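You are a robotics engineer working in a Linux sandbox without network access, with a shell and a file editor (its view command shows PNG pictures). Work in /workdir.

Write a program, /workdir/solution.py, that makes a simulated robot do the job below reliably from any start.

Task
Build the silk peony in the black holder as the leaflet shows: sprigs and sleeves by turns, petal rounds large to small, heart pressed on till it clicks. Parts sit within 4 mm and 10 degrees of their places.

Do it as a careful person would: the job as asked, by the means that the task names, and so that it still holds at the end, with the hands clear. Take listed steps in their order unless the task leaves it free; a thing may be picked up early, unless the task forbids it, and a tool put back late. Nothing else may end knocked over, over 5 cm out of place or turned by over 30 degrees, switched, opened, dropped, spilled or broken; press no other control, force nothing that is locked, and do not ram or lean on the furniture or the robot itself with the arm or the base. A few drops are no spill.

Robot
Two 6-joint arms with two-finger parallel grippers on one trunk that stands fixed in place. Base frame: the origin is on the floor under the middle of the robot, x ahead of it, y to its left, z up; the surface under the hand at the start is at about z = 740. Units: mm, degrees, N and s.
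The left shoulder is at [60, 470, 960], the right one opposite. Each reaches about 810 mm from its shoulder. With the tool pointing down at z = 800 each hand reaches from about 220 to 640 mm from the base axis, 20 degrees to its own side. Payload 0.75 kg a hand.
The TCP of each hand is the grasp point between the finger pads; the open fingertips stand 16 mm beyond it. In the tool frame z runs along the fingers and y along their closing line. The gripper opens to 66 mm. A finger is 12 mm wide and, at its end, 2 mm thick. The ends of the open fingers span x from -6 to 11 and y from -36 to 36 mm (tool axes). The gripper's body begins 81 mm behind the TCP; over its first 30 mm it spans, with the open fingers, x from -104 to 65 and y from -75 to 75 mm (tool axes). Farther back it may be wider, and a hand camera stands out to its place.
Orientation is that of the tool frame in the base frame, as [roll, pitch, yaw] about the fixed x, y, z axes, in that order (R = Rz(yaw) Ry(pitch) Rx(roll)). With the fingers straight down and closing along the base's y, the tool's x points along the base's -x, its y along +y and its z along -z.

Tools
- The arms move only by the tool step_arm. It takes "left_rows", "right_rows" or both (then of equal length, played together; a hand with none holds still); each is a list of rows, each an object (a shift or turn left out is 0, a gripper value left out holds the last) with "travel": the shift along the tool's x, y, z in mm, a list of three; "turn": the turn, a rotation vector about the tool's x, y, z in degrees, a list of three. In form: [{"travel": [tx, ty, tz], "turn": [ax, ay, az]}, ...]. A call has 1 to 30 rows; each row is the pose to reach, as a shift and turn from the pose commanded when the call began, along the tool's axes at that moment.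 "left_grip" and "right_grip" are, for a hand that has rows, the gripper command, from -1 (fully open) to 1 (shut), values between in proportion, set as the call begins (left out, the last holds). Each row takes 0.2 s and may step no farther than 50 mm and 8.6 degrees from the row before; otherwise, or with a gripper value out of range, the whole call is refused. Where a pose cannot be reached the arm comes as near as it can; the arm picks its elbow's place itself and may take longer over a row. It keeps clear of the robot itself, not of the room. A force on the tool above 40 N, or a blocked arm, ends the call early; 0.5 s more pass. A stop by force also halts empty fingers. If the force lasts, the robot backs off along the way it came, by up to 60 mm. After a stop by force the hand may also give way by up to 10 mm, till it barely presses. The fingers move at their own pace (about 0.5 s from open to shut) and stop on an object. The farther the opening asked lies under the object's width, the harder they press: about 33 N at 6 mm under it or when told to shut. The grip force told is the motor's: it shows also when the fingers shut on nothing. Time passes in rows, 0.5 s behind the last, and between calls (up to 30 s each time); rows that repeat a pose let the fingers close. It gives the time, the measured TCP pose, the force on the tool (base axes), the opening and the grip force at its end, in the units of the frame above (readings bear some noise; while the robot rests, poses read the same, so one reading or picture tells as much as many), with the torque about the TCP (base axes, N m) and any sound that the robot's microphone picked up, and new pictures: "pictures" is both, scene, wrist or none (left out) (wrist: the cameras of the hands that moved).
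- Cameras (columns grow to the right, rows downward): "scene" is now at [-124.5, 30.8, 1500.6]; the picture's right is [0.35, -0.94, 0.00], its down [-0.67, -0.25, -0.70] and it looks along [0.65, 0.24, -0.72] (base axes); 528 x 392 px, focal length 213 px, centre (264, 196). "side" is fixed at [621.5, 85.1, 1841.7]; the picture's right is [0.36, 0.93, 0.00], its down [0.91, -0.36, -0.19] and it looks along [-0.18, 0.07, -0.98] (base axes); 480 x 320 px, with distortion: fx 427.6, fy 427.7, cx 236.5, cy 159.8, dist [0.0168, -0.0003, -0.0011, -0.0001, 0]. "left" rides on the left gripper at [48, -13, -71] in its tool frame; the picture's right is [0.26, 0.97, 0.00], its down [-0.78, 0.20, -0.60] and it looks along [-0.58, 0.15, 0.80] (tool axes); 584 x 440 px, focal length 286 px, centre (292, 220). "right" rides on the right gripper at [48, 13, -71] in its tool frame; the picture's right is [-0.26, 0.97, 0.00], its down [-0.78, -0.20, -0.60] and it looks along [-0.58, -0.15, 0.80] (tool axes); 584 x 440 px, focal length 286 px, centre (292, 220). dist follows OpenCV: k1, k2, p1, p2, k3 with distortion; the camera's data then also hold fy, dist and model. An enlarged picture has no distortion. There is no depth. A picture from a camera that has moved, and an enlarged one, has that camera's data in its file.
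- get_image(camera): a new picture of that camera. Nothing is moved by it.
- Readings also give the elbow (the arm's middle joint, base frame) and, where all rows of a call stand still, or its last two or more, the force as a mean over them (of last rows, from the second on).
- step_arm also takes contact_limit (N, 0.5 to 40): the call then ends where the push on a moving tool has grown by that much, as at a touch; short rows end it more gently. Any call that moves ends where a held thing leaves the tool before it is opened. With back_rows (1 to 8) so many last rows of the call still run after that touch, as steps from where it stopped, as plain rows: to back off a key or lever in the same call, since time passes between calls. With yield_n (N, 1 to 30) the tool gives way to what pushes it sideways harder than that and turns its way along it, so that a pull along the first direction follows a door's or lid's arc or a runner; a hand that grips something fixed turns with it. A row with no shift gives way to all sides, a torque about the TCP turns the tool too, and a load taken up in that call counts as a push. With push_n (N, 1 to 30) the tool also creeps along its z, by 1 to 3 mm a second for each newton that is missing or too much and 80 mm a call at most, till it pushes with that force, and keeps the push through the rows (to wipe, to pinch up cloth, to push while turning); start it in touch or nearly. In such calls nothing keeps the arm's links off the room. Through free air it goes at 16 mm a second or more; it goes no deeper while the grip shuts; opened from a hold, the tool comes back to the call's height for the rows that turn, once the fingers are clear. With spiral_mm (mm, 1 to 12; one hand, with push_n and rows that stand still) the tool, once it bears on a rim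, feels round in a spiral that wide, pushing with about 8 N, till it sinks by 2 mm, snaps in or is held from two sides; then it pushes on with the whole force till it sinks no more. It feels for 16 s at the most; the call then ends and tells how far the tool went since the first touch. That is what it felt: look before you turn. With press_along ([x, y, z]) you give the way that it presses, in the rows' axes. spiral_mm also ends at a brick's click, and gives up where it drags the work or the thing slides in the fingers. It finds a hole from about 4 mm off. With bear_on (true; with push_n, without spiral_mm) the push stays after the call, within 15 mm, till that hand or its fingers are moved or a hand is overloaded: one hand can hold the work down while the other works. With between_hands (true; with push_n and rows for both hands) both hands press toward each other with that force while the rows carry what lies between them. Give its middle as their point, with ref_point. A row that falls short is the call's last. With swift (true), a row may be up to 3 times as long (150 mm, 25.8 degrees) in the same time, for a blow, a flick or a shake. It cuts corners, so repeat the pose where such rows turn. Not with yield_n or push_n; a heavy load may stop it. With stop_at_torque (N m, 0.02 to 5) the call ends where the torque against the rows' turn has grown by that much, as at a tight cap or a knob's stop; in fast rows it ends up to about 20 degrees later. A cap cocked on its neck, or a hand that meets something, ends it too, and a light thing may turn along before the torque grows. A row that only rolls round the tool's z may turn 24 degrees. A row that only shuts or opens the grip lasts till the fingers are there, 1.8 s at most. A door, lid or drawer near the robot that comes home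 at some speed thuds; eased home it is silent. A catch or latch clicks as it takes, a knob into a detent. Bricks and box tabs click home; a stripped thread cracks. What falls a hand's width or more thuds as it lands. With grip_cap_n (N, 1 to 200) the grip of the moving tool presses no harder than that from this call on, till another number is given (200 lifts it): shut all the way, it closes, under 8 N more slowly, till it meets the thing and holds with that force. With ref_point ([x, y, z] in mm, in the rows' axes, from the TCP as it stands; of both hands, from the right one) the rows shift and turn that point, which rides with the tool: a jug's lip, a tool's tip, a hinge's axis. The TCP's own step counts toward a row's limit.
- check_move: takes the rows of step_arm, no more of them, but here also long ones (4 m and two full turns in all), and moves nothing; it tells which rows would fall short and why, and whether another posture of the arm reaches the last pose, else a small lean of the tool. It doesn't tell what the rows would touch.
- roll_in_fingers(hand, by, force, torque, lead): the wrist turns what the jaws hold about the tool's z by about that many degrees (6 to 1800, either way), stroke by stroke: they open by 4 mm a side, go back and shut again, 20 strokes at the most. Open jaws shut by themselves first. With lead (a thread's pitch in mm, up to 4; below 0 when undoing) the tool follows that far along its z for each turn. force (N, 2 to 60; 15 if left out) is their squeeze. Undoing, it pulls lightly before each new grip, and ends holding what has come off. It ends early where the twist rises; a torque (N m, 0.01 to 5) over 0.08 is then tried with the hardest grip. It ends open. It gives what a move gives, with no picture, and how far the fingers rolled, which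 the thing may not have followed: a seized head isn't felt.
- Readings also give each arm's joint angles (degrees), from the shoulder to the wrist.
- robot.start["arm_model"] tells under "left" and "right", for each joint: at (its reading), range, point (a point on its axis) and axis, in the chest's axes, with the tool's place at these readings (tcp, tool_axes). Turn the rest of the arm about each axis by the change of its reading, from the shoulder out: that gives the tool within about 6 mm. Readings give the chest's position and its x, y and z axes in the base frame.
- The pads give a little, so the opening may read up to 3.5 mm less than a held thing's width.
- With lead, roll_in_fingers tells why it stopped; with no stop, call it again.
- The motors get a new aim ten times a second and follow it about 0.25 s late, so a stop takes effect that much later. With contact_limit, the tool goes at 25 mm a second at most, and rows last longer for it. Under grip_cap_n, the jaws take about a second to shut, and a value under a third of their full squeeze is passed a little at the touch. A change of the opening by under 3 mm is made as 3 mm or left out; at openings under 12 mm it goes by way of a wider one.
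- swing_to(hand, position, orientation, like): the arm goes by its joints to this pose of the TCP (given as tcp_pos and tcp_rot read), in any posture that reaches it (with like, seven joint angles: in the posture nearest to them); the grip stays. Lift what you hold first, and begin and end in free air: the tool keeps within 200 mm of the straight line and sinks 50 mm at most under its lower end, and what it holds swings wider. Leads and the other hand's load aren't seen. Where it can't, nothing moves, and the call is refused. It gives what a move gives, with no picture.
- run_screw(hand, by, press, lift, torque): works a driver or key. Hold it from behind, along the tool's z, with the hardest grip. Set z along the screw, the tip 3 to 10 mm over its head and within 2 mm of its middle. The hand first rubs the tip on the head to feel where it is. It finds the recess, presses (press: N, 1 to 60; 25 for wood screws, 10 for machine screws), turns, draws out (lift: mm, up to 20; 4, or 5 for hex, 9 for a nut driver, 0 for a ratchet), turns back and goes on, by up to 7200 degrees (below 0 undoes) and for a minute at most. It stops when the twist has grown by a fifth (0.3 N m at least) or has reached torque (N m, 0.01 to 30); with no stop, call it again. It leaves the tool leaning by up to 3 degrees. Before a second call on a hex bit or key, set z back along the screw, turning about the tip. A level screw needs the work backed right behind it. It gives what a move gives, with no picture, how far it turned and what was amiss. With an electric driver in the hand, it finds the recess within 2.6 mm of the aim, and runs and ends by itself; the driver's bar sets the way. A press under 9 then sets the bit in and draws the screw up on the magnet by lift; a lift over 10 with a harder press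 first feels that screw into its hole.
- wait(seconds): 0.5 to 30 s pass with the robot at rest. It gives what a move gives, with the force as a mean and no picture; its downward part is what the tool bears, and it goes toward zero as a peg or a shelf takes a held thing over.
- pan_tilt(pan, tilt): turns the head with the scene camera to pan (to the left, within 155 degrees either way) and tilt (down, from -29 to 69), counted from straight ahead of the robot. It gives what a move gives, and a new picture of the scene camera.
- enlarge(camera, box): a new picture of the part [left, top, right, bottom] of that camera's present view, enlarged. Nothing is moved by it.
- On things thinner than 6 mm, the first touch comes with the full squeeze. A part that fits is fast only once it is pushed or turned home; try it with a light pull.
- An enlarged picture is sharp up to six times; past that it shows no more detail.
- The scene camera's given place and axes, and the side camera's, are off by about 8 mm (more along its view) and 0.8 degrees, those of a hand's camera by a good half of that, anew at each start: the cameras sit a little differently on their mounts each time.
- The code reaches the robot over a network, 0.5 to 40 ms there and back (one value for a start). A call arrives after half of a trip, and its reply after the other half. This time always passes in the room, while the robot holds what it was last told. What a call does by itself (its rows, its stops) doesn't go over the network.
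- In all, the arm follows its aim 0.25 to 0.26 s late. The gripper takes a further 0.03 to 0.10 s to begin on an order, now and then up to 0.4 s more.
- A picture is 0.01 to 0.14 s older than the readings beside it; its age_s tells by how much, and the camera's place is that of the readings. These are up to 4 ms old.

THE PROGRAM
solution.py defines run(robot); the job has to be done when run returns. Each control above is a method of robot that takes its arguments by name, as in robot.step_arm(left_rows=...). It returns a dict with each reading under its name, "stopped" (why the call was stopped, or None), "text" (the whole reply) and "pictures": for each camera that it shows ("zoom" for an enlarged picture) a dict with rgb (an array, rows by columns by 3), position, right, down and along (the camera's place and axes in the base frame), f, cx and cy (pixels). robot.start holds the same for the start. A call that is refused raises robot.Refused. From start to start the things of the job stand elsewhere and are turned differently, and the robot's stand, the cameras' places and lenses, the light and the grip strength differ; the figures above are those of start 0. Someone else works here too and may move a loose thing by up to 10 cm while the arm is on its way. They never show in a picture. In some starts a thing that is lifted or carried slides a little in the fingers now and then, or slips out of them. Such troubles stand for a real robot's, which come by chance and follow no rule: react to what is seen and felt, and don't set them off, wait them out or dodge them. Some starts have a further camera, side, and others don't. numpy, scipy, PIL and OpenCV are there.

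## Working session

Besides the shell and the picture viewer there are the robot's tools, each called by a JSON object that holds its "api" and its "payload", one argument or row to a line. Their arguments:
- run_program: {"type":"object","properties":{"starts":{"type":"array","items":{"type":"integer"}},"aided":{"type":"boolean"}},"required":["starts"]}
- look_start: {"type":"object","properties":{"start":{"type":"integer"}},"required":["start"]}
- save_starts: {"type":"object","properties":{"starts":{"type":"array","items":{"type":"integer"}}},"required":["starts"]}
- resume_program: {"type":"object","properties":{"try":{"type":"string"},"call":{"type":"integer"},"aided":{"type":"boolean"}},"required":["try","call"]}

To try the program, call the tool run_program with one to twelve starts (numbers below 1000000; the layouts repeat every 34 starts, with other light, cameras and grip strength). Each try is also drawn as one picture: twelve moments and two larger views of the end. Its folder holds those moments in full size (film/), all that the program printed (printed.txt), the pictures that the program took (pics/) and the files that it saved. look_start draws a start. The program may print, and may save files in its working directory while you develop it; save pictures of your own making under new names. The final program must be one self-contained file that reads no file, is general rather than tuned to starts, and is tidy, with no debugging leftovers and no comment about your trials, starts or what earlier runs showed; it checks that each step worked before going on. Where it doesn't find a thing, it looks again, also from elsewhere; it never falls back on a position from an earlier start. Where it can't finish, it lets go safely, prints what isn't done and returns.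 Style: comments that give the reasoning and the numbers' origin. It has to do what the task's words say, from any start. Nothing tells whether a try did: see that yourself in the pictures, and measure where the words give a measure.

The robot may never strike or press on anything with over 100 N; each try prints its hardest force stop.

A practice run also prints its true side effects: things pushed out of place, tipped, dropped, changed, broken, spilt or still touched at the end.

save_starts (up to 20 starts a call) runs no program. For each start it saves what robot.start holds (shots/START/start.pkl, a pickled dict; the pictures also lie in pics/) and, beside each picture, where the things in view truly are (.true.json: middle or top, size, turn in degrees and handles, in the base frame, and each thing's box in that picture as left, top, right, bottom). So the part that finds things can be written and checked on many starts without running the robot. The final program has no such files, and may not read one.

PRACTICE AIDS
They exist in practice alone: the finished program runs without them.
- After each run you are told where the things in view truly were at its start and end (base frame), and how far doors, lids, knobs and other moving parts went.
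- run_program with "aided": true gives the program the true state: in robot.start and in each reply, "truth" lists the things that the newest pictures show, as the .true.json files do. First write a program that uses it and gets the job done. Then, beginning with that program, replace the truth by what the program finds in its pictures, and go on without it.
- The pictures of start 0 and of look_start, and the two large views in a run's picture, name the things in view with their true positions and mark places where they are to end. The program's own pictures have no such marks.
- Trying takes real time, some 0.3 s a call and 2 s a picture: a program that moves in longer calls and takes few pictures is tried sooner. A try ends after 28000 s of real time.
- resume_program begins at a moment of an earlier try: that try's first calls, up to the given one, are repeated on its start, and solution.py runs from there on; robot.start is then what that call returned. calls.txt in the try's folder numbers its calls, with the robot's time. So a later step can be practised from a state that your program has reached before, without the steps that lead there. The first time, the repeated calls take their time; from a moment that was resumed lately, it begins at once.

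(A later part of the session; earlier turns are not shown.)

```bash
cd /workdir && cat src/50_room.py src/70_job.py
```

```text
# ---------------------------------------------------------- keeping the hands clear

PAD = np.array([3.7, 0.0, 15.3])        # middle of the fingertips' 10 mm wide end, as the hand cameras show it
FLOWER_RADIUS = 72                      # half a sprig


def finger_points(opening):
    """Points on the fingers, which widen by 16 and 12 degrees and thicken from 10 mm behind their ends on."""
    return np.array([[x, way * (opening / 2 + thick), PAD[2] - back] for back in (0, 3, 6, 10, 15, 20, 27, 35, 45, 55)
                     for x in np.linspace(-1.4 - 0.29 * back, 8.9 + 0.22 * back, 4)
                     for thick in (0, 2.5 + 0.35 * max(0, back - 10)) for way in (-1, 1)])


# The gripper's body is a cross: the fingers' rail along y, and a narrower part along x.
BODY = np.array([[x, y, z] for x in np.linspace(-104, 65, 8) for y in np.linspace(-75, 75, 7) for z in (-81, -112, -145)
                 if abs(y) < 30 or abs(x) < 35] + [[48, -13, -62], [48, 13, -62]])


def arm_points(arm, joints, hand):
    """The hand's points (tool axes) and points round the forearm in the base frame, for each set of joint angles."""
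    tcp, axes, wrist, elbow = true_chain(arm.side, np.atleast_2d(joints), arm.errors)
    spine = wrist[:, None] + (elbow - wrist)[:, None] * np.linspace(0, 0.8, 9)[:, None]
    forearm = (spine[:, :, None] + 40 * np.r_[np.eye(3), -np.eye(3)]).reshape(len(tcp), -1, 3)
    return np.concatenate([tcp[:, None] + hand @ axes.transpose(0, 2, 1), forearm], 1)


class Room:
    """How high things stand on the table, cell by cell of the survey's chart."""

    def __init__(self, survey):
        self.chart = chart = survey.chart
        colours = survey.colours
        bare = survey.open & (colours.strength < 0.14) & (colours.light > -0.7)
        even = (abs(colours.blue - colours.red) < 0.08) & (ndimage.gaussian_gradient_magnitude(colours.light, 1.5) < 0.02)
        self.table = chart.outline(chart.points[tuple(blobs(~grown(~(bare & even), 6), 1)[0].T)])
        other = self.table & survey.open & ~bare
        for part in survey.parts:
            for middle, radius, top in part.discs():
                other &= ~chart.outline(cylinder(middle, radius + 5, TABLE, top + 4), survey.eye)
        # Bare wood is the flat pin board or the stem's rest; what else is there is taken to be 40 mm high.
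        self.fixed = np.where(grown(~grown(~other, 2), 3), TABLE + 9, TABLE)
        self.fixed[other & grown(~grown(~(other & ~colours["wood"]), 5), 20)] = TABLE + 40
        for cells in blobs(survey.paper, 3000):
            sheet = np.zeros(chart.shape, bool)
            sheet[tuple(cells.T)] = True
            if (colours.strength[sheet] > 0.3).mean() > 0.004:      # printed, so no wall: 235 mm high, leaning back a little
                self.fixed = np.maximum(self.fixed, TABLE + np.minimum(5 * np.cumsum(sheet, 0) * sheet, 235))
        self.fixed[[0, -1]] = self.fixed[:, [0, -1]] = TABLE

    def heights(self, discs):
        heights = self.fixed.astype(np.float32)
        for middle, radius, top in discs:
            mask = self.chart.outline(circle(middle, radius))
            heights[mask] = np.maximum(heights[mask], top)
        return Heights(self.chart, heights)


class Heights:
    def __init__(self, chart, heights):
        self.chart, self.exact = chart, heights
        self.wide = cv2.dilate(heights, (disc(16) > 0.5).astype(np.uint8))     # nothing slips between points 25 mm apart

    def gap(self, points, exact=False):
        """Least height of the points over what stands below them, or distance from the robot's trunk."""
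        gaps = points[..., 2] - (self.exact if exact else self.wide)[self.chart.index(points)]
        trunk = np.maximum(points[..., 0] - 80, abs(points[..., 1]) - 300)
        return np.minimum(gaps, trunk).min(-1)


def clearance(arm, other, heights):
    """A function that gives, for sets of joint angles, the arm's room to the things and to the other arm."""
    hand = np.r_[BODY, finger_points(arm.opening())[::5], arm.load]
    obstacle = cKDTree(arm_points(other, other.joints(), np.r_[BODY, finger_points(other.opening()), other.load])[0])

    def room_at(joints):
        points = arm_points(arm, joints, hand)
        return np.minimum(heights.gap(points), obstacle.query(points, distance_upper_bound=80)[0].min(-1) - 15)

    return room_at


def plan_path(start, goal, room_at):
    """Corners in joint space of a free way from start to goal, by random trees from both ends; None if none is found."""

    def advance(a, b):
        # A rising arm sags up to 20 mm under its command, so 35 mm are kept; near an end, where it is slow, less.
        joints = np.linspace(a, b, int(abs(b - a).max() / 2) + 2)
        from_end = np.minimum(norm(joints[:, :3] - start[:3]), norm(joints[:, :3] - goal[:3]))
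        free = (room_at(joints) > np.minimum(5 + 2 * from_end, 35)) | (from_end < 2.5)
        return b if free.all() else joints[max(0, free.argmin() - 2)]

    def grow(tree, target):
        way = min(tree, key=lambda way: norm((way[-1] - target) * weights))
        tree.append(way + [advance(way[-1], target)])
        return tree[-1]

    def shorten(way):
        corners = [way[0]]
        while len(way) > 1:
            way = way[next((k for k in range(len(way) - 1, 1, -1) if advance(way[0], way[k]) is way[k]), 1):]
            corners.append(way[0])
        return corners

    random, weights = np.random.default_rng(0), np.array([1, 1, 1, 0.3, 0.5, 0.2])
    if advance(start, goal) is goal:
        return [goal]
    trees, ways = ([[start]], [[goal]]), []
    for count in range(600):
        target = start + (goal - start) * random.uniform() + random.normal(size=6) * [15, 20, 20, 5, 10, 5]
        first = grow(trees[count % 2], np.clip(target, np.r_[JOINT_LOW[:4], 15, JOINT_LOW[5]], JOINT_HIGH))
        second = grow(trees[1 - count % 2], first[-1])
        if second[-1] is first[-1]:
            ways.append(shorten(second + first[-2::-1] if count % 2 else first + second[-2::-1]))
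            if len(ways) == 8:
                break
    return min(ways, key=lambda way: norm(np.diff(way, axis=0) * weights).sum())[1:] if ways else None


# -------------------------------------------------------------------- grasps

# Height of the fingertips over the part's underside, its width there, and the opening to come down with.
GRIP = {"round": (3.8, 13, 21), "sprig": (3.5, 13, 22), "sleeve": (11, 11, 24), "calyx": (6, 13, 22),
        "stamen": (4, 13, 32), "heart": (10, 16, 27), "stem": (0, 11, 36)}
OUTSIDE = {42: (11, 40, 54), 56: (14, 54, 66)}      # the two smallest cups leave no room for fingers round their hubs


class Grasp:
    """The fingers close level, leaning by tilt toward yaw; their point offset (tool axes) comes to point."""

    def __init__(self, part, yaw, tilt):
        self.yaw, self.tilt, self.axes = yaw, tilt, lean(yaw, tilt)
        height, self.width, self.opening = OUTSIDE.get(part.width, GRIP[part.kind])
        self.force = 10 if part.width in OUTSIDE else 200
        if part.kind == "stem":         # on the thick foot, leaving 52 mm of it free for the 30 mm deep bore
            self.axis = -heading(part.yaw)
            self.point, self.offset, height = part.top - 66 * self.axis, PAD - [0, 0, 7], 52
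        else:
            self.axis = part.axis
            self.point = part.top - part.axis * (HUB_HEIGHT[part.kind] - height)
            if part.axis[2] < 0.5:      # lying: the fingertips reach past its axis
                self.offset = PAD - [0, 0, 2]
            else:                       # the lower corner of a leaning fingertip stays within 1.8 mm of that height
                self.offset = PAD + [np.sign(tilt) * max(0, 5.2 - 1.8 / max(abs(np.sin(np.radians(tilt))), 0.1)), 0, 0]
        self.tcp = self.point - self.axes @ self.offset
        self.up = self.axes.T @ self.axis                   # the part's axis and the middle of its underside, in tool axes
        self.foot = self.offset - self.up * height

    def upright(self, yaw):
        """Tool axes that hold the part upright."""
        across = np.cross(self.up, [0, 0, 1.0] if abs(self.up[1]) > 0.9 else [0, 1.0, 0])
        held = np.array([-unit(across), np.cross(self.up, -unit(across)), self.up])
        return turn([0, 0, yaw]) @ held


# ------------------------------------------------------------------- the job

class Bench:
    """Seeing and moving things on the table."""

    def __init__(self, robot):
        self.link, self.robot = Link(robot), robot
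        self.left, self.right = Arm(self.link, "left"), Arm(self.link, "right")
        self.arms = [self.left, self.right]
        self.scene = self.white = self.room = None
        self.parts = []                     # what stands on the table
        self.tip, self.spread = None, 8     # the wire's tip, once the stem stands, and the radius of what is on it

    def find(self, kind, width=0):
        return [part for part in self.parts if part.kind == kind and part.width == width]

    def heights(self, without=None, extra=()):
        flower = [] if self.tip is None else [(self.tip, self.spread, TIP + 4)]
        return self.room.heights([disc for part in self.parts if part is not without for disc in part.discs()] + flower + list(extra))

    def room_for(self, arm, heights=None):
        return clearance(arm, self.right if arm is self.left else self.left, heights or self.heights())

    def travel(self, arm, joints, heights=None):
        corners = plan_path(arm.joints(), joints, self.room_for(arm, heights))
        log("travel", arm.side, joints, corners and len(corners))
        if corners is None:
            raise Trouble(f"the {arm.side} arm has no free way")
        if not arm.follow(corners):
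            raise Trouble(f"the {arm.side} arm was stopped: {self.link.reply['stopped']}")

    def park(self, arm):
        """Out of the scene camera's view of the table, and out of the other arm's way."""
        joints = arm.solve(np.array([290, -520 * MIRROR[arm.side], 1080.0]), lean(-10 * MIRROR[arm.side], 10))
        if self.room is None:               # the hands start far above the table
            arm.follow([joints])
        elif abs(arm.joints() - joints).max() > 8:
            self.travel(arm, joints)

    def scene_views(self):
        whole = View(self.robot.start["pictures"]["scene"], *self.scene)
        boxes = [enlarge_box(whole, np.array([x, y, TABLE]), 400) for y in (-290, -20, 230, 480) for x in (370, 640)]
        return [View(self.robot.enlarge(camera="scene", box=box)["pictures"]["zoom"], *self.scene) for box in boxes]

    def survey(self, views=None):
        if views is None:
            for arm in self.arms:
                self.park(arm)
            views = self.scene_views()
        flower = None if self.tip is None else cylinder(self.tip, self.spread + 6, TABLE + 68, TIP + 8)
        survey = Survey(views, self.white, flower)
        self.parts, self.room = survey.parts, Room(survey)
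        log("survey", [(str(p), p.top.round().tolist()) for p in self.parts])

    def calibrate(self):
        """The readings are degrees off. The hubs, seen from many postures and by the scene camera, tell by how much."""
        for arm in self.arms:
            self.park(arm)
        told = self.scene = told_pose(self.link.move("pan_tilt", pan=8, tilt=47)["pictures"]["scene"])
        tiles = self.scene_views()
        self.white = table_colour(tiles)
        self.survey(tiles)
        studies = []
        for arm in self.arms:
            views = []
            for joints in study_poses(arm, [part.top for part in self.parts if part.kind in ("round", "holder", "sprig")], 14):
                self.travel(arm, joints)
                views.append(arm.look())
            self.park(arm)
            arm.covered, arm.corners = find_fingers(arm, views)
            for view in views:
                view.covered = arm.covered
            arm.white = table_colour(views)
            studies.append((views, arm.white))
        # First only the rounds and the holder, which cannot be mistaken for each other; then every hole, close to its place.
        for window, kinds in ((60, ("round", "holder")), (9, ("round", "holder", "sprig", "calyx", "sleeve"))):
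            parts = [part for part in self.parts if part.kind in kinds]
            sightings = [[(number, pixel - view.centre, view.focal, view.joints) for view in views for number, part in enumerate(parts)
                          if views is tiles or norm(view.place - part.top) < 450
                          if (pixel := find_hole(view, white, part, 9 if views is tiles else window)) is not None]
                         for views, white in studies + [(tiles, self.white)]]
            if min(map(len, sightings)) < 8:
                raise Trouble("too few hubs were seen to calibrate the arms")
            values, miss = adjust(self.arms, told, parts, sightings)
            self.scene = told[0] + values[36:39], turn(values[39:42]) @ told[1]
            for arm, errors, (views, _) in zip(self.arms, values[:36].reshape(2, 18), studies):
                arm.errors = errors
                for view in views:
                    view.place, view.axes = arm.camera(view.joints)
            for view in tiles:
                view.place, view.axes = self.scene
            self.survey(tiles)
        log("calibrated", miss, list(map(len, sightings)), values[:42])
        for part, top in zip(parts, values[42:].reshape(-1, 3)):
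            twin = min(self.find(part.kind, part.width), key=lambda other: norm(other.top - top))
            if norm(twin.top - top) < 14:
                twin.top = top

    def fits(self, arm, grasp, heights, elbow):
        """Whether the arm gets to the grasp and out again, its elbow bent by that much at least, touching nothing."""
        joints = arm.solve(grasp.tcp, grasp.axes)
        return (joints is not None and joints[2] > elbow
                and heights.gap(grasp.tcp + finger_points(grasp.opening + 1) @ grasp.axes.T, exact=True) > 0.5
                and heights.gap(arm_points(arm, joints, BODY))[0] > 8
                and arm.solve(grasp.tcp + 45 * UP - 8 * arm.outward(grasp.tcp), grasp.axes) is not None)

    def grasps(self, arm, part, heights, elbows=(36, 22)):
        """The ways in which the arm can take the part, best first."""
        out = azimuth_of(arm.outward(part.top))
        if part.kind == "stem":
            options = [(0, part.yaw + 180, -30)]
        elif part.axis[2] < 0.5:            # lying: leaning back, so that a quarter turn forward sets it upright
            halves = (0, 180) if part.kind == "sleeve" else (0,)
            options = [(abs(tilt + 30) / 10, azimuth_of(part.axis) + half, tilt) for half in halves for tilt in (-30, -15, 0, 15, 30)]
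        else:
            yaws = [(0, out + swing) for swing in range(-180, 180, 15)]
            if part.kind == "sprig":        # the fingers must come down between the leaves
                yaws = [(abs(skew) / 12, part.yaw + half + skew) for half in (0, 180) for skew in range(-40, 41, 10)]
            options = [(cost + abs(tilt - 18) / 8, yaw, tilt) for cost, yaw in yaws for tilt in (-25, -12, 0, 10, 18, 24, 30, 34, 37, 40)]
        options.sort(key=lambda option: option[0] + abs(wrap(option[1] - out)) / 45)
        if norm((part.top - SHOULDER[arm.side])[:2]) < 770:
            for elbow, (_, yaw, tilt) in itertools.product(elbows, options):
                if self.fits(arm, grasp := Grasp(part, yaw, tilt), heights, elbow):
                    yield grasp

    def come_down(self, arm, offset, point, axes):
        """Ever shorter steps, all downward and outward: joints that never reverse keep their lag, so the last is exact."""
        out = arm.outward(point)
        for height in (28, 18, 11, 6, 3, 1, 0):
            miss = arm.approach(offset, point + height * (UP - 0.2 * out), axes if height > 10 else None, pace=4)
            if height < 10 and miss[2] < -3:        # resting on something
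                break
        for _ in range(2):
            if norm(miss[:2]) < 0.7 and miss[2] > -0.6 or miss[2] < -2:
                break
            miss = arm.approach(offset, point - UP * max(0, miss[2]), pace=4)
        log("down", miss, turn_of(arm.pose()[1] @ axes.T))

    def inspect(self, arm, part, views):
        """Set the part's place by close pictures from two sides."""
        if part.kind in ("heart", "stamen"):
            pixels = []
            for view in views:
                colours = Colours(view.rgb, arm.white, 2)
                mask = colours["gold"] if part.kind == "stamen" else colours["lime"] & (colours.strength > 0.4)
                cells = blobs(~grown(~grown(mask, 8), 8), 200)
                pixels.append(cells[0].mean(0)[::-1] if cells else None)
        else:
            pixels = [find_hole(view, arm.white, part, 18) for view in views]
        if any(pixel is None for pixel in pixels):
            raise Trouble(f"the {part} is not where it was")
        top, miss = triangulate([view.place for view in views], [view.ray(pixel) for view, pixel in zip(views, pixels)])
        if part.kind in ("heart", "stamen"):
            top += UP * (HUB_HEIGHT[part.kind] - 8.5)
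        log("inspect", part, top, top - part.top, miss)
        for level in TABLE + HUB_HEIGHT[part.kind] + np.array([0, 8]):     # on the table or on the pin board
            if abs(top[2] - level) < 2.5:
                ray = views[-1].ray(pixels[-1])
                top += ray * (level - top[2]) / ray[2]
        part.top = top

    def take(self, arm, part, grasp):
        """Look at the part closely, grip it and lift it. Gives the grasp as it came out."""
        heights, out = self.heights(), arm.outward(part.top)
        arm.set_opening(grasp.opening)
        for up, back, aside in itertools.product((100, 70), (25, 50), (50, -50, 0)):
            joints = arm.solve(grasp.tcp + up * UP - back * out + aside * grasp.axes[:, 1], grasp.axes)
            if joints is not None and heights.gap(arm_points(arm, joints, np.r_[BODY, finger_points(grasp.opening)]))[0] > 20:
                break
        else:
            joints = arm.solve(grasp.tcp + 45 * UP - 8 * out, grasp.axes)
        self.travel(arm, joints, heights)
        views = [arm.look(part.top, 90)]
        arm.approach(grasp.offset, grasp.point + 42 * UP - 8 * out, grasp.axes)
        views.append(arm.look(part.top, 70))
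        if part.kind != "stem":
            self.inspect(arm, part, views)
        grasp = Grasp(part, grasp.yaw, grasp.tilt)
        self.come_down(arm, grasp.offset, grasp.point, grasp.axes)
        arm.set_opening(0, grip_cap_n=grasp.force)
        tcp, axes = arm.pose()
        grasp.up, grasp.foot = axes.T @ grasp.axis, axes.T @ (grasp.tcp + grasp.axes @ grasp.foot - tcp)
        log("gripped", part, arm.opening(), grasp.yaw, grasp.tilt, grasp.up, grasp.foot)
        grasp.foot[1] = 0                   # the fingers have centred it
        arm.look(part.top, 50)
        self.parts.remove(part)
        arm.load = (np.concatenate([circle(at_height(middle, z), radius, 12) for middle, radius, top in part.discs()[::2]
                                    for z in (top, grasp.point[2] - 4)]) - tcp) @ axes
        if not arm.leave(75 * UP - 12 * out) or arm.opening() < grasp.width - 5:
            raise Trouble(f"the {part} did not stay in the fingers")
        return grasp

    def let_go(self, arm, grasp, away):
        arm.set_opening(grasp.opening)
        arm.load = arm.load[:0]
        arm.leave(away)

    def free_place(self, arm, part, grasp, heights, wanted):
        """The part as it would stand on the nearest bare spot that is wanted, and the swing of the hand that puts it there."""
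        chart = self.room.chart
        bare = self.room.table & ~grown(~self.room.table, 28) & (heights.exact == TABLE)   # the table's edge shows 25 mm too near
        room = cv2.distanceTransform(bare.astype(np.uint8), cv2.DIST_L2, 5)
        spots = at_height([0, 0], TABLE) + chart.points[::14, ::14].reshape(-1, 3) * [1, 1, 0]
        reach = np.array([norm((spots - SHOULDER[side])[:, :2]) for side in (arm.side, "left")])
        cost = norm(spots - part.top) + 2 * np.maximum(0, reach - 560).sum(0) + 6 * np.maximum(0, 45 - room[chart.index(spots)])
        usable = (reach < 680).all(0) & (room[chart.index(spots)] > 22)
        swings = sorted(range(-180, 180, 15), key=abs)
        for spot, swing in itertools.product(spots[usable][np.argsort(cost[usable])][:600], swings):
            moved = part.moved(spot, swing)
            if (all(room[chart.index(middle)] > radius + 9 for middle, radius, _ in moved.discs())
                    and self.fits(arm, Grasp(moved, grasp.yaw + swing, grasp.tilt), heights, 32) and wanted(moved)):
                return moved, swing
        return None

    def put(self, arm, grasp, moved, swing):
        """Set the held part down as it stood."""
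        goal, out = Grasp(moved, grasp.yaw + swing, grasp.tilt), arm.outward(moved.top)
        self.travel(arm, arm.solve(goal.tcp + 45 * UP - 8 * out, goal.axes))
        self.come_down(arm, goal.offset, goal.point + 0.4 * UP, goal.axes)
        self.parts.append(moved)
        self.let_go(arm, grasp, 75 * UP - 12 * out)
```

```bash
cd /workdir && cat dev/e14.py src/dev_head.py tools/b2.sh tools/env.py tools/replay.py tools/pics.py tools/l.sh
```

```text
SPOTS=[560,490,385,300,260,220,190,160]
def watch_poses(B,point,el=0):
    R=B.right; room=B.room_for(R); found={}
    for az in range(0,125,5):
      for dist,off,tilt in itertools.product((230,260,300),(0,-12,12,-22,22),(66,78)):
        axes=lean(az+off,tilt+el); cam=point-dist*(turn([0,0,az])@turn([0,-el,0])@[1,0,0])
        q=R.solve(cam-axes@R.camera_on_hand(R.errors)[0],axes)
        if q is None or q[4]<20: continue
        v=View(B.robot.start['pictures']['right'],*R.camera(q)); v.covered=R.covered
        if v.clear(v.pixel(cylinder(point,25,TIP-10,TIP+50))[None].astype(np.float32)).all() and room(q)[0]>35: found[az]=q; break
    
    k=sorted(found); return found[k[0]],found[min(k,key=lambda a:abs(a-k[0]-75))]
def main(robot):
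    B=Bench(robot); L,R=B.arms
    w=View(robot.start['pictures']['scene'],*told_pose(robot.start['pictures']['scene']))
    B.calibrate()
    H=B.find('holder')[0].top; out=azimuth_of(H-SHOULDER['left'])
    stem=B.find('stem')[0]; g=B.take(L,stem,next(B.grasps(L,stem,B.heights(stem))))
    L.shift([0,0,50]); axes=g.upright(out-30)
    B.travel(L,L.solve(H+60*UP-axes@g.foot,axes))
    L.approach(g.foot,H+45*UP,axes); L.look(H,150)
    B.come_down(L,g.foot,H+2*UP,axes); L.look(H+10*UP,80)
    for z in (-2,-6,-12,-18,-24): log('in',z,L.approach(g.foot,H+z*UP,pace=3))
    B.let_go(L,g,-70*heading(out-30)+30*UP); B.tip=at_height(H,TIP)
    B.park(L)
    def left_grasp(part): return next((g for g in B.grasps(L,part,B.heights(part)) if g.tilt>=18),None)
    for kind in ('sleeve','calyx','heart','stamen','sprig'):
        part=B.find(kind)[0]
        try:
            g=left_grasp(part)
            if g is None:
                g=next(B.grasps(R,part,B.heights(part)),None)
                if g is None: log('no grasp',part); continue
                place=B.free_place(R,part,g,B.heights(part),left_grasp); log('place',place[0].top,place[1])
                B.park(L); g=B.take(R,part,g)
                B.put(R,g,*place); B.park(R); R.set_opening(66); part=place[0]
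                g=left_grasp(part)
            g=B.take(L,part,g); axes=g.upright(out)
            B.travel(L,L.solve(B.tip+50*UP-axes@g.foot,axes)); L.approach(g.foot,B.tip+38*UP,axes); log('hover',part,L.approach(g.foot,B.tip+30*UP))
            L.look(L.point(g.foot),60)
            for q in watch_poses(B,B.tip+5*UP)+watch_poses(B,B.tip+5*UP,15)[1:]:
                B.travel(R,q); R.look(B.tip+20*UP,80); dump('foot',L.point(g.foot),B.tip,str(part))
            B.park(R); L.shift([0,0,40])
            B.put(L,g,*B.free_place(L,part,g,B.heights(),lambda m:m.top[1]>300))
        except Trouble as e: log('TROUBLE',e); L.set_opening(30); R.set_opening(66); L.load=R.load=L.load[:0]
def run(robot): guarded(main,robot)
import pickle, time, traceback
np.set_printoptions(precision=2, suppress=True, linewidth=220)
class Rec:
    n=0; t=0
    def __init__(s,robot): s.r=robot; s.start=robot.start; s.Refused=robot.Refused; dump('start',pack(robot.start))
    def __getattr__(s,name):
        def call(**k):
            r=getattr(s.r,name)(**k); Rec.n+=1; Rec.t=r.get('time',Rec.t)
            if 'heard' in r.get('text',''): log('HEARD',[l for l in r['text'].split('\n') if 'heard' in l])
            dump(name,Rec.n,{a:b for a,b in k.items() if 'rows' not in a},pack(r)); return r
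        return call
def log(*a):
    with open('log.txt','a') as f: f.write(f'{Rec.n} {Rec.t:.0f}s '+' '.join(str(x) for x in a)+'\n')
def pack(r):
    r={k:v for k,v in r.items() if k!='text'}
    r['pictures']={k:dict(v,rgb=cv2.imencode('.png',v['rgb'])[1].tobytes()) for k,v in r.get('pictures',{}).items()}
    return r
def dump(tag,*a):
    with open('data.pkl','ab') as f: pickle.dump((tag,)+a,f)
_view=Arm.view
def view(self,picture):
    v=_view(self,picture); dump('view',Rec.n,self.side,v.place,v.axes,self.white); return v
Arm.view=view
def guarded(f,robot):
    try: f(Rec(robot))
    except Exception: log(traceback.format_exc()[-900:])
cd /workdir; cat src/[0-9]*.py src/dev_head.py "$@" > solution.py; python3 -m py_compile solution.py
import sys,glob; sys.path.insert(0,'/workdir/tools')
from data import *
for f in sorted(glob.glob('/workdir/src/[0-9]*.py')): exec(compile(open(f).read(),f,'exec'))
np.set_printoptions(precision=2, suppress=True, linewidth=200)
def log(*a): print(*a)
def truths(D):
    T={}
    for r in D:
        for x in r:
            if isinstance(x,dict):
                for t in x.get('truth',[]): T[(t['name'],tuple(t['centre']))]=t
    return list(T.values())
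# exec this after setting RUN and MAIN (dev file); gives B, D and ERR
exec(open('/workdir/tools/env.py').read())
import traceback
class End(BaseException): pass
class Replay:
    Refused=RuntimeError
    def __init__(s,D,stop): s.start=D[0][1]; s.D=[r for r in D[1:] if len(r)==4 and isinstance(r[3],dict) and 'pictures' in r[3]]; s.i=0; s.stop=stop
    def __getattr__(s,name):
        def call(**k):
            if s.i>=min(len(s.D),s.stop): raise End('end')
            r=s.D[s.i]
            if r[0]!=name: raise End(f'diverged at {r[1]}: {name} for {r[0]}')
            s.i+=1; return dict(r[3],text=r[3].get('text',''))
        return call
def dump(*a): pass
QUIET=[True]
def log(*a):
    if not QUIET[0]: print(*a)
_init=Bench.__init__
def init(self,robot): _init(self,robot); globals()['B']=self
Bench.__init__=init
def replay(run,main,stop=10**9):
    D=load(run); globals()['D']=D
    try: main(Replay(D,stop))
    except (End,Trouble) as e: print('replay ended:',e); globals()['ERR']=e
    QUIET[0]=False
# usage: pics.py run cols scale camera from to [rot]
exec(open('/workdir/tools/env.py').read())
run,cols,sc,cam=sys.argv[1],int(sys.argv[2]),float(sys.argv[3]),sys.argv[4]
sel=set()
for a in sys.argv[5].split(','):
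    a=[int(v) for v in a.split('-')]; sel|=set(range(a[0],a[-1]+1))
gain=float(sys.argv[6]) if len(sys.argv)>6 else 1
ims=[]
for r in load(run):
    if r[0] in('enlarge','get_image') and r[1] in sel and cam in('any',r[2]['camera']):
        p=list(r[3]['pictures'].values())[0]; I=p['rgb']
        if p['down'][2]>0.3 and abs(p['along'][2])<.7: I=I[::-1,::-1]
        I=np.clip(I*gain,0,255).astype(np.uint8); cv2.putText(I,str(r[1]),(4,28),0,1,(255,255,0),2); ims.append(I)
sheet(ims,cols,scale=sc); print(len(ims))
cd /workdir; grep -v -e survey -e travel -e calibrated $(ls -d runs/* | tail -1)/log.txt | cut -c1-${2:-200} | tail -n ${1:-60}
```

```bash
cd /workdir && cat src/30_survey.py src/40_calibrate.py
```

```text
# ------------------------------------------------------------------ the kit
# Sizes in mm, measured on the parts. Every part but the heart has a 5 mm hole through its hub.

CUP_HEIGHT = {122: 13, 112: 23, 98: 28, 84: 29, 70: 27, 56: 23, 42: 19}                 # by the round's width
CUP_RED = {122: 0.06, 112: 0.21, 98: 0.41, 84: 0.67, 70: 1.1, 56: 1.44, 42: 1.2}        # Colours.red near its hub
HUB_HEIGHT = {"round": 7, "sprig": 8.5, "sleeve": 22, "calyx": 12, "stamen": 6, "heart": 16, "holder": 40}
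HUB_RADIUS = {"round": 6.5, "sprig": 6.5, "sleeve": 5.5, "calyx": 6.5, "stamen": 6.5, "heart": 8, "holder": 11}
STEM_LENGTH, STEM_REST, TIP = 236, TABLE + 17, TABLE + 246


class Part:
    """A thing on the table. top is the upper middle of its hub, yaw the direction of its length."""

    def __init__(self, kind, top, yaw=0.0, width=0):
        self.kind, self.top, self.yaw, self.width = kind, np.array(top, float), yaw, width
        self.axis = UP

    def __str__(self):
        return f"{self.width} mm petal round" if self.width else self.kind

    def base(self):
        """Height of what it rests on."""
        return self.top[2] - (HUB_HEIGHT[self.kind] if self.axis[2] > 0.5 else HUB_RADIUS[self.kind])

    def moved(self, spot, swing):
        part = Part(self.kind, spot + UP * (self.top[2] - self.base()), self.yaw + swing, self.width)
        part.axis = turn([0, 0, swing]) @ self.axis
        return part

    def discs(self):
        """What it takes up, as upright cylinders: middle, radius and height of the top."""
        top = self.top
        if self.kind == "round":
            return [(top, self.width / 2, top[2] - 7 + CUP_HEIGHT[self.width])]
        if self.kind == "sprig":
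            return [(top, 6.5, top[2])] + [(top + way * along * heading(self.yaw), radius, top[2] + 3) for way in (-1, 1)
                                          for along, radius in ((11, 3), (17, 6), (26, 12), (38, 16), (50, 13), (62, 7))]
        if self.kind == "stem":
            return [(top + along * heading(self.yaw), 6, top[2] + 6) for along in range(-114, 115, 6)]
        if self.kind == "holder":
            return [(top, 30, top[2]), (top, 50, TABLE + 14)]
        radius, height = {"sleeve": (5.5, 0), "calyx": (16, 0), "stamen": (11, 9), "heart": (8, 0)}[self.kind]
        if self.axis[2] < 0.5:
            return [(top - self.axis * along, radius, top[2] + radius) for along in range(-height, HUB_HEIGHT[self.kind], 4)]
        return [(top, radius, top[2] + height)]


# ------------------------------------------------------------------- colours

class Colours:
    """Logarithmic brightness and colour ratios against the table's own colour, which takes out the light's cast."""

    # Hue (the angle of blue/green over red/green) from, to, and least strength of each material.
    KINDS = {"green": (-155, -116, 0.25), "lime": (-116, -92, 0.17), "gold": (-92, -65, 0.42),
             "wood": (-65, -35, 0.2), "pink": (-5, 55, 0.07)}

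    def __init__(self, rgb, white, blur=1.0):
        level = np.log((cv2.GaussianBlur(rgb.astype(np.float32), (0, 0), blur) + 6) / (white + 6)).astype(np.float32)
        self.light = level[..., 1]
        self.red, self.blue = level[..., 0] - level[..., 1], level[..., 2] - level[..., 1]
        self.hue, self.strength = np.degrees(np.arctan2(self.blue, self.red)), np.hypot(self.red, self.blue)

    def __getitem__(self, kind):
        low, high, strength = self.KINDS[kind]
        return (self.hue > low) & (self.hue < high) & (self.strength > strength)


def disc(radius, inner=-1.0):
    """A disc or ring with soft edges; radii in pixels."""
    span = np.arange(-np.ceil(radius), np.ceil(radius) + 1)
    distance = np.hypot(span[:, None], span)
    return (np.clip(radius + 0.5 - distance, 0, 1) * np.clip(distance + 0.5 - inner, 0, 1)).astype(np.float32)


def mean_over(image, kernel):
    return cv2.filter2D(image.astype(np.float32), -1, kernel / kernel.sum(), borderType=cv2.BORDER_REPLICATE)


def grown(mask, radius):
    return cv2.distanceTransform((~mask).astype(np.uint8), cv2.DIST_L2, 5) <= radius


def peaks(score, least, apart):
    """Row and column of the local maxima above least, best first."""
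    found = []
    cells = np.argwhere((score > least) & (score == ndimage.maximum_filter(score, 3)))
    for cell in sorted(cells, key=lambda c: -score[tuple(c)]):
        if all(norm(cell - other) > apart for other in found):
            found.append(cell)
    return found


def blobs(mask, least):
    """The cells of each connected patch of at least so many, largest first."""
    labels = ndimage.label(mask, np.ones((3, 3)))[0]
    found = [np.column_stack(cells) for cells in ndimage.value_indices(labels, ignore_value=0).values()]
    return sorted((cells for cells in found if len(cells) >= least), key=len, reverse=True)


class Chart:
    """A level plane as a grid, rows along x and columns along y, on which pictures are seen from straight above."""

    def __init__(self, low, high, z, step=1.0):
        self.low, self.step = at_height(low, z), step
        x, y = np.meshgrid(np.arange(low[0], high[0], step), np.arange(low[1], high[1], step), indexing="ij")
        self.points, self.shape = np.stack([x, y, np.full(x.shape, z)], -1), x.shape

    def point(self, cell):
        return self.low + self.step * np.r_[cell, 0]

    def cell(self, points):
        return (np.asarray(points)[..., :2] - self.low[:2]) / self.step

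    def index(self, points):
        return tuple(np.moveaxis(np.clip(np.rint(self.cell(points)), 0, np.array(self.shape) - 1).astype(int), -1, 0))

    def draw(self, views):
        """The pictures, which share one eye, blended; and where there is any."""
        total, weights = np.zeros(self.shape + (3,), np.float32), np.zeros(self.shape, np.float32)
        for view in views:
            pixel = view.pixel(self.points).astype(np.float32)
            weight = np.clip(np.minimum(pixel, view.size - 1 - pixel).min(-1), 0, 30) * view.clear(pixel)
            total += cv2.remap(view.rgb.astype(np.float32), pixel, None, cv2.INTER_LINEAR) * weight[..., None]
            weights += weight
        return total / np.maximum(weights, 1e-6)[..., None], weights > 0

    def outline(self, points, eye=None):
        """Mask of the convex outline of points in space, as it appears from eye, or from straight above."""
        if eye is not None:
            points = eye + (points - eye) * (self.low[2] - eye[2]) / np.minimum(points[:, 2:] - eye[2], -10)
        corners = cv2.convexHull(np.rint(self.cell(points)[:, ::-1] * 16).astype(np.int32))
        return cv2.fillConvexPoly(np.zeros(self.shape, np.uint8), corners, 1, shift=4) > 0


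def circle(middle, radius, count=24):
    angles = np.arange(count) * 2 * np.pi / count
    return middle + radius * np.column_stack([np.cos(angles), np.sin(angles), np.zeros(count)])


def cylinder(middle, radius, low, high):
    return np.r_[circle(at_height(middle, low), radius), circle(at_height(middle, high), radius)]


# -------------------------------------------------------------------- survey

class Survey:
    """The parts that the pictures of one eye show, found by colour and shape on a 1 mm chart of the table."""

    def __init__(self, views, white, flower=None):
        self.chart = chart = Chart((190, -480), (890, 680), TABLE + 7)
        self.eye = views[0].place
        rgb, self.seen = chart.draw(views)
        self.colours = colours = Colours(rgb, white)
        if flower is not None:
            self.seen &= ~chart.outline(flower, self.eye)
        # The leaflets show flowers too. They, and the wall, are bright and bluer than the table.
        paper = self.seen & (colours.blue - colours.red > 0.075) & (colours.strength < 0.25) & (colours.light > -0.45)
        self.paper = np.zeros(chart.shape, bool)
        for cells in blobs(~grown(~paper, 1), 5000):
            self.paper[tuple(cells.T)] = True
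        self.paper = ndimage.binary_fill_holes(~grown(~grown(self.paper, 25), 22))
        self.open = self.seen & ~self.paper
        self.green = colours["green"] & self.open
        self.parts = []
        for find in (self.find_rounds, self.find_holder, self.find_sprigs, self.find_stem, self.find_small):
            self.parts += find()

    def point(self, cell, z):
        """The point at height z that appears in this cell."""
        way = self.chart.point(cell) - self.eye
        return self.eye + way * (z - self.eye[2]) / way[2]

    def find_rounds(self):
        """Pale green hubs in pink. The width is taken across the line of sight, where the cup's height does not add."""
        colours, chart, rounds = self.colours, self.chart, []
        around = mean_over(colours["pink"], disc(18, 12))
        score = mean_over(colours["lime"] | colours["green"], disc(6.5)) * (around > 0.6) * self.open
        for cell in peaks(score, 0.3, 25):
            top = self.point(cell, TABLE + 7)
            pink = np.median(colours.red[chart.index(circle(top, 16))])
            away = azimuth_of(top - self.eye)
            cup = ndimage.label(~grown(~grown(colours.red > min(0.5 * pink, 0.45), 2), 2))[0]
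            cells = np.argwhere(cup == np.bincount(cup[chart.index(circle(top, 16))], minlength=2)[1:].argmax() + 1) - cell
            along, across = cells @ heading(away)[:2], cells @ heading(away + 90)[:2]
            across = across[abs(along - 10) < 16]
            if len(across):
                width = 2 * min(-across.min(), across.max()) if abs(across.min() + across.max()) > 20 else np.ptp(across)
                width = min(CUP_RED, key=lambda w: abs(w + 2 - width) / 10 + abs(np.log((abs(pink) + 0.1) / (CUP_RED[w] + 0.1))) / 0.2)
                rounds.append(Part("round", top, width=width))
        return rounds

    def find_holder(self):
        """The brass ring in black."""
        colours = self.colours
        black = (colours.light < -0.8) & (colours.strength < 0.25)
        score = mean_over(colours["gold"], disc(11.5, 6)) * (mean_over(black, disc(28, 16)) > 0.7) * self.open
        return [Part("holder", self.point(cell, TABLE + 40)) for cell in peaks(score, 0.25, 50)[:1]]

    def find_sprigs(self):
        """Two leaves, about 60 by 30 mm each, that stand out from what is round them."""
        shape = np.zeros((161, 161), np.uint8)
        for column in (42, 118):
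            cv2.ellipse(shape, (column, 80), (29, 13), 0, 0, 360, 1, -1)
        kernel = shape / shape.sum()
        band = grown(shape > 0, 11) & ~grown(shape > 0, 5)
        kernel = (kernel - 0.7 * band / band.sum()).astype(np.float32)
        yaws = np.arange(0, 180, 4.0)
        kernels = [ndimage.rotate(kernel, yaw - 90, reshape=False, order=1) for yaw in yaws]
        scores = np.array([cv2.filter2D(self.green.astype(np.float32), -1, turned) for turned in kernels])
        sprigs = []
        for row, column in peaks(scores.max(0), 0.62, 24):
            best = scores[:, row, column].argmax()
            if (np.pad(self.green, 80)[row:row + 161, column:column + 161] * kernels[best]).sum() > 0.6:    # leaves not yet taken
                sprigs.append(Part("sprig", self.point((row, column), TABLE + 7) + 1.5 * UP, yaws[best]))
                for middle, radius, top in sprigs[-1].discs():
                    self.green &= ~self.chart.outline(cylinder(middle, radius + 4, TABLE, top), self.eye)
        return sprigs

    def find_stem(self):
        """The one long green thing; yaw points to its thick foot."""
        thin = self.open & (self.colours.red < -0.1) & (self.colours.blue < -0.1) & grown(self.green, 12)
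        for cells in blobs(grown(thin, 4), 1500):
            way = np.linalg.svd(cells - cells.mean(0), full_matrices=False)[2][0]
            along = cells @ way
            if np.ptp(along) > 170 and (cells @ [way[1], -way[0]]).std() < 7:
                if along.mean() < (along.min() + along.max()) / 2:
                    way, along = -way, -along
                end = self.point(cells.mean(0) + way * (along.max() - 4 - along.mean()), STEM_REST)
                stem = Part("stem", end - np.r_[way, 0] * STEM_LENGTH / 2, azimuth_of(way))
                for middle, radius, top in stem.discs():
                    self.green &= ~self.chart.outline(cylinder(middle, radius + 3, top - 12, top), self.eye)
                return [stem]
        return []

    def find_small(self):
        colours, found = self.colours, []
        free = self.open & ~grown(colours["pink"] & (colours.strength > 0.15), 3)
        for part in self.parts:
            if part.kind in ("round", "holder"):
                free &= ~self.chart.outline(cylinder(part.top, 16, TABLE, part.top[2]), self.eye)
        for kind, mask in (("stamen", colours["gold"]), ("heart", colours["lime"] & (colours.strength > 0.4))):
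            score = mean_over(mask & free, disc(9))
            for cell in peaks(score, 0.35, 30)[:1]:
                found.append(Part(kind, at_height(self.point(cell, TABLE + 10), TABLE + HUB_HEIGHT[kind])))
                self.green &= ~self.chart.outline(circle(self.chart.point(cell), 10))
        for cells in blobs(~grown(~(self.green & free), 1), 70):
            kind = "calyx" if np.linalg.svd(cells - cells.mean(0), compute_uv=False)[1] / np.sqrt(len(cells)) > 4.6 else "sleeve"
            height = HUB_HEIGHT[kind]
            found.append(Part(kind, at_height(self.point(cells.mean(0), TABLE + height / 2), TABLE + height)))
        return found


# -------------------------------------------------------------- finding hubs

def find_hole(view, white, part, window, top=None):
    """Pixel of the hole in the part's hub, sought within window mm of top: a dark spot in a ring of its colour."""
    top = part.top if top is None else top
    if not view.shows(top) or unit(top - view.place)[2] > -0.6:
        return None
    step = 0.25 if window < 15 else 0.5
    chart = Chart(top - window - 18, top + window + 18, top[2], step)
    rgb, seen = chart.draw([view])
    colours = Colours(rgb, white, 0.3 / step)
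    hole, rim = (6, 10.5) if part.kind == "holder" else (2.5, 5.2)
    ring = disc(rim / step, (hole + 0.5) / step)
    dark = mean_over(colours.light, disc((hole - 0.2) / step))
    score = mean_over(colours.light, ring) - dark
    red, blue = mean_over(colours.red, ring), mean_over(colours.blue, ring)
    if part.kind == "round":
        cup = mean_over(colours.red, disc(17 / step, 12 / step))
        fits = (blue < -0.08) & (red < cup - 0.04) & (abs(np.log((abs(cup) + 0.2) / (CUP_RED[part.width] + 0.2))) < 0.3)
    elif part.kind in ("holder", "stamen"):
        fits = (blue < -0.3) & (red > 0)
    else:
        fits = (blue < -0.2) & (red < -0.15)
    # An edge or a shadow is dark on one side only; a hole is darker than every side of its ring.
    smooth, reach = cv2.GaussianBlur(colours.light, (0, 0), 0.7 / step), (hole + rim) / 2 / step
    least = np.min([ndimage.shift(smooth, way[:2], order=0, mode="nearest") for way in circle(0, reach, 8)], 0) - dark
    fits &= (least > 0.08) & ~grown(~seen, rim / step) & (norm(chart.points - top) < window)
    if not fits.any():
        return None
    cell = np.array(np.unravel_index(np.where(fits, score + least, 0).argmax(), chart.shape))
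    span = int(1.5 / step)
    near = score[cell[0] - span:cell[0] + span + 1, cell[1] - span:cell[1] + span + 1]
    return view.pixel(chart.point(cell - span + ndimage.center_of_mass(np.maximum(near - 0.9 * near.max(), 0))))


# --------------------------------------------------------------- calibration

FINGER_CORNERS = np.array([[8.7, -32.8, 15.2], [8.7, 32.8, 15.2]])     # the open pads' corners nearest the camera


def find_fingers(arm, views):
    """The fingers are what is dark in all pictures. Gives their mask and the pixels of their tips' corners."""
    bright = np.sort([view.rgb[..., 1] for view in views], 0)[-2].astype(np.float32)
    limit = 0.25 * np.median(bright[:100]) + 0.75 * np.percentile(bright, 12)
    labels = ndimage.label(bright < 1.3 * limit)[0]
    nominal = View(arm.robot.start["pictures"][arm.side], *arm.mount)
    covered, corners = np.zeros(bright.shape, bool), []
    for corner in FINGER_CORNERS:
        cells = np.argwhere(np.isin(labels, labels[-60:, :120] if corner[1] < 0 else labels[-60:, -120:]) & (labels > 0))
        covered[tuple(cells.T)] = True
        way = unit(nominal.pixel(corner + [1, -np.sign(corner[1]), 1]) - nominal.pixel(corner))
        cells = cells[norm(cells[:, ::-1] - nominal.pixel(corner)) < 70]
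        rough = cells[(cells[:, ::-1] @ way).argmax(), ::-1]
        # Eight times enlarged, the outline at half brightness gives the corner to a fraction of a pixel.
        patch = cv2.resize(cv2.getRectSubPix(bright, (13, 13), rough.astype(float).tolist()), None, fx=8, fy=8, interpolation=cv2.INTER_CUBIC)
        inside = (np.argwhere(patch < np.percentile(patch, (8, 70)).mean())[:, ::-1] - 51.5) / 8
        corners.append(rough + inside[inside @ way > (inside @ way).max() - 0.3].mean(0) + 0.6 * way)
    return grown(covered, 3), np.array(corners)


def adjust(arms, scene, parts, sightings):
    """Bundle adjustment of both arms' errors, the scene camera's and the hubs' places to all sightings of the hubs."""
    # How far off each may be: joint offsets, foot and hand camera of each arm, scene camera, hubs.
    spread = np.r_[np.tile(np.repeat([3, 3, 5, 0.7, 6, 0.6], 3), 2), np.repeat([8, 0.8], 3),
                   np.ravel([[30, 30, 0.1 if part.kind in ("round", "holder") else 6] for part in parts])]
    guess = np.r_[np.zeros(42), np.ravel([part.top for part in parts])]
    columns = [[np.array(column) for column in zip(*seen)] for seen in sightings]

    def misses(values):
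        tops, out = values[42:].reshape(-1, 3), [(values - guess) / spread]
        for number, (arm, (which, pixels, focal, joints)) in enumerate(zip(arms + [None], columns)):
            if arm:
                errors = values[18 * number:18 * number + 18]
                place, axes = arm.camera(joints, errors)
                hand = View(arm.robot.start["pictures"][arm.side], *arm.camera_on_hand(errors))
                out.append((hand.pixel(FINGER_CORNERS) - arm.corners).ravel() * 2)
            else:
                place, axes = scene[0] + values[36:39], (turn(values[39:42]) @ scene[1])[None]
            local = ((tops[which] - place)[:, None] @ axes)[:, 0]
            out.append((focal[:, None] * local[:, :2] / local[:, 2:] - pixels).ravel() * 2)     # good to half a pixel
        return np.concatenate(out)

    start = np.r_[arms[0].errors, arms[1].errors, guess[36:]]
    values = least_squares(misses, start, loss="soft_l1", x_scale=spread, ftol=1e-4).x
    values = least_squares(misses, values, loss="cauchy", x_scale=spread, ftol=1e-4).x
    return values, np.median(abs(misses(values)[len(values):])) / 2


def study_poses(arm, marks, count):
    """Joint angles, as unlike each other as can be, that point the camera at the marks from well above the things."""
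    found, sight = [], arm.mount[1] @ unit([0, -0.25, 1])
    for mark, swing, tilt, cant, distance in itertools.product(marks, (-70, -35, 0, 35, 70), (-20, -5, 10), (-18, 0, 18), (210, 330)):
        axes = lean(azimuth_of(mark - SHOULDER[arm.side]) + swing, tilt) @ turn([cant, 0, 0])
        tcp = mark - axes @ (sight * distance + arm.mount[0])
        joints, hull = arm.solve(tcp, axes), tcp + np.r_[BODY, [PAD]] @ axes.T
        if (joints is not None and 30 < joints[2] < 140 and abs(joints[3]) < 70 and joints[4] > 25 and (axes @ sight)[2] < -0.8
                and hull[:, 0].max() < 570 and hull[:, 2].min() > TABLE + 85 and tcp[0] > 260):
            found.append(joints)
    found = np.array(found)
    scaled, chosen = found / found.std(0), [0]
    while len(chosen) < count:
        chosen.append(norm(scaled[:, None] - scaled[chosen]).min(1).argmax())
    rest, tour = list(found[chosen]), [arm.joints()]
    while rest:
        tour.append(rest.pop(norm(np.array(rest) - tour[-1]).argmin()))
    return tour[1:]


def table_colour(views):
    """Most of the middle of the table is bare."""
    drawn = [Chart((340, -250), (640, 450), TABLE, 8).draw([view]) for view in views]
    return np.median(np.concatenate([rgb[seen] for rgb, seen in drawn]), 0)


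def triangulate(places, rays):
    """The point nearest to all rays, and how far it is from the farthest."""
    across = np.eye(3) - np.einsum("ki,kj->kij", rays, rays)
    point = np.linalg.solve(across.sum(0), np.einsum("kij,kj->i", across, places))
    return point, norm(np.einsum("kij,kj->ki", across, point - np.array(places))).max()
```

```bash
cd /workdir && sh tools/l.sh 70 170; python3 tools/pics.py 031_start21 4 0.8 any 150-162,262-272,300-311
```

```text
   2.93   0.58  -0.18  -0.31   0.34   2.49   1.48 -14.21   0.13  -0.3   -0.41]
83 125s down [0.19 0.04 0.94] [-0.23 -0.43  0.05]
84 126s gripped stem 9.6 265.86166290427263 -30 [-0.87 -0.   -0.5 ] [49.59  0.66 33.53]
97 142s down [ 0.24 -0.02  0.65] [ 0.22  0.32 -0.05]
99 143s in -2 [-0.68 -0.11 -0.62]
100 144s in -6 [-0.56  0.72 -1.09]
101 145s in -12 [0.31 0.67 1.  ]
102 146s in -18 [ 0.48  0.47 -0.25]
103 147s in -24 [ 0.7   0.44 -0.18]
106 154s place [484. -18. 762.] 0
111 162s inspect sleeve [ 432.32 -274.97  759.99] [ 1.41 -0.26 -2.32] 0.04242666241108074
118 168s down [-0.24 -0.06 -0.07] [-0.19  0.03 -0.29]
119 169s gripped sleeve 9.6 27.76767678306364 18 [-0.31 -0.   -0.95] [ 7.75 -0.21 25.72]
129 180s down [0.1  0.02 0.85] [ 0.46 -0.6   0.3 ]
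138 198s inspect sleeve [484.6  -17.54 761.82] [ 0.6   0.46 -0.18] 0.12627032224236184
147 206s down [-0.59  0.81 -0.57] [-0.04 -0.33 -0.06]
148 207s gripped sleeve 9.3 -49.014175695411026 24 [-0.41  0.   -0.91] [ 9.76  0.04 24.07]
153 213s hover sleeve [ 0.45 -0.3  -2.25]
172 245s down [-2.52  1.56 -1.01] [ 0.07 -0.28 -0.12]
174 248s place [484. -18. 752.] 0
180 259s inspect calyx [ 537.46 -301.05  752.46] [-0.63 -0.42  0.27] 0.004878667810474887
185 264s down [-3.22  0.19 -3.76] [ 0.29 -0.74  0.32]
186 265s gripped calyx 11.2 19.50730370872303 18 [-0.32  0.01 -0.95] [ 9.63  0.81 25.42]
195 276s down [-0.83 -1.34 -3.53] [ 0.45 -0.18  0.44]
204 293s inspect calyx [477.88 -25.38 751.36] [-6.12 -7.38 -0.64] 0.05027164656581741
209 299s down [-2.26  2.88 -5.39] [-0.93 -0.51 -0.16]
210 300s gripped calyx 0.0 -49.014175695411026 24 [-0.42 -0.01 -0.91] [13.45  0.14 26.79]
212 301s TROUBLE the calyx did not stay in the fingers
214 303s place [484. -18. 756.] 0
221 319s inspect heart [ 442.57 -202.98  755.17] [ 0.85  0.13 -0.83] 0.056271336586104254
228 326s down [-0.11 -0.51 -0.04] [-0.24 -0.31 -0.04]
229 326s gripped heart 14.6 34.96049315342509 18 [-0.31 -0.01 -0.95] [ 7.64 -0.16 24.89]
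239 337s down [-0.4   0.32 -0.54] [ 0.16 -0.01 -0.11]
248 354s inspect heart [484.89 -17.98 756.08] [0.89 0.02 0.08] 0.16127400919005916
257 362s down [-1.17  0.3   0.3 ] [0.06 0.01 0.13]
258 363s gripped heart 14.6 -49.014175695411026 24 [-0.41  0.   -0.91] [ 9.18 -0.83 23.46]
263 369s hover heart [ 1.12 -0.61 -1.24]
282 402s down [-1.52  0.36 -0.56] [ 0.22 -0.27  0.02]
289 414s inspect stamen [587.89  86.99 748.67] [1.77 1.29 2.67] 0.1681848480007268
296 421s down [-0.58  0.93 -2.16] [-0.1  -0.12  0.28]
297 422s gripped stamen 20.1 -6.1454862470702025 30 [-0.5  -0.   -0.86] [ 9.02  0.66 20.25]
302 430s hover stamen [ 0.62 -0.97 -3.07]
318 460s down [-2.69 -0.11 -3.22] [ 0.18 -0.56  0.08]
320 463s place [498.   -4.  748.5] -90
326 475s TROUBLE the sprig is not where it was
12
```

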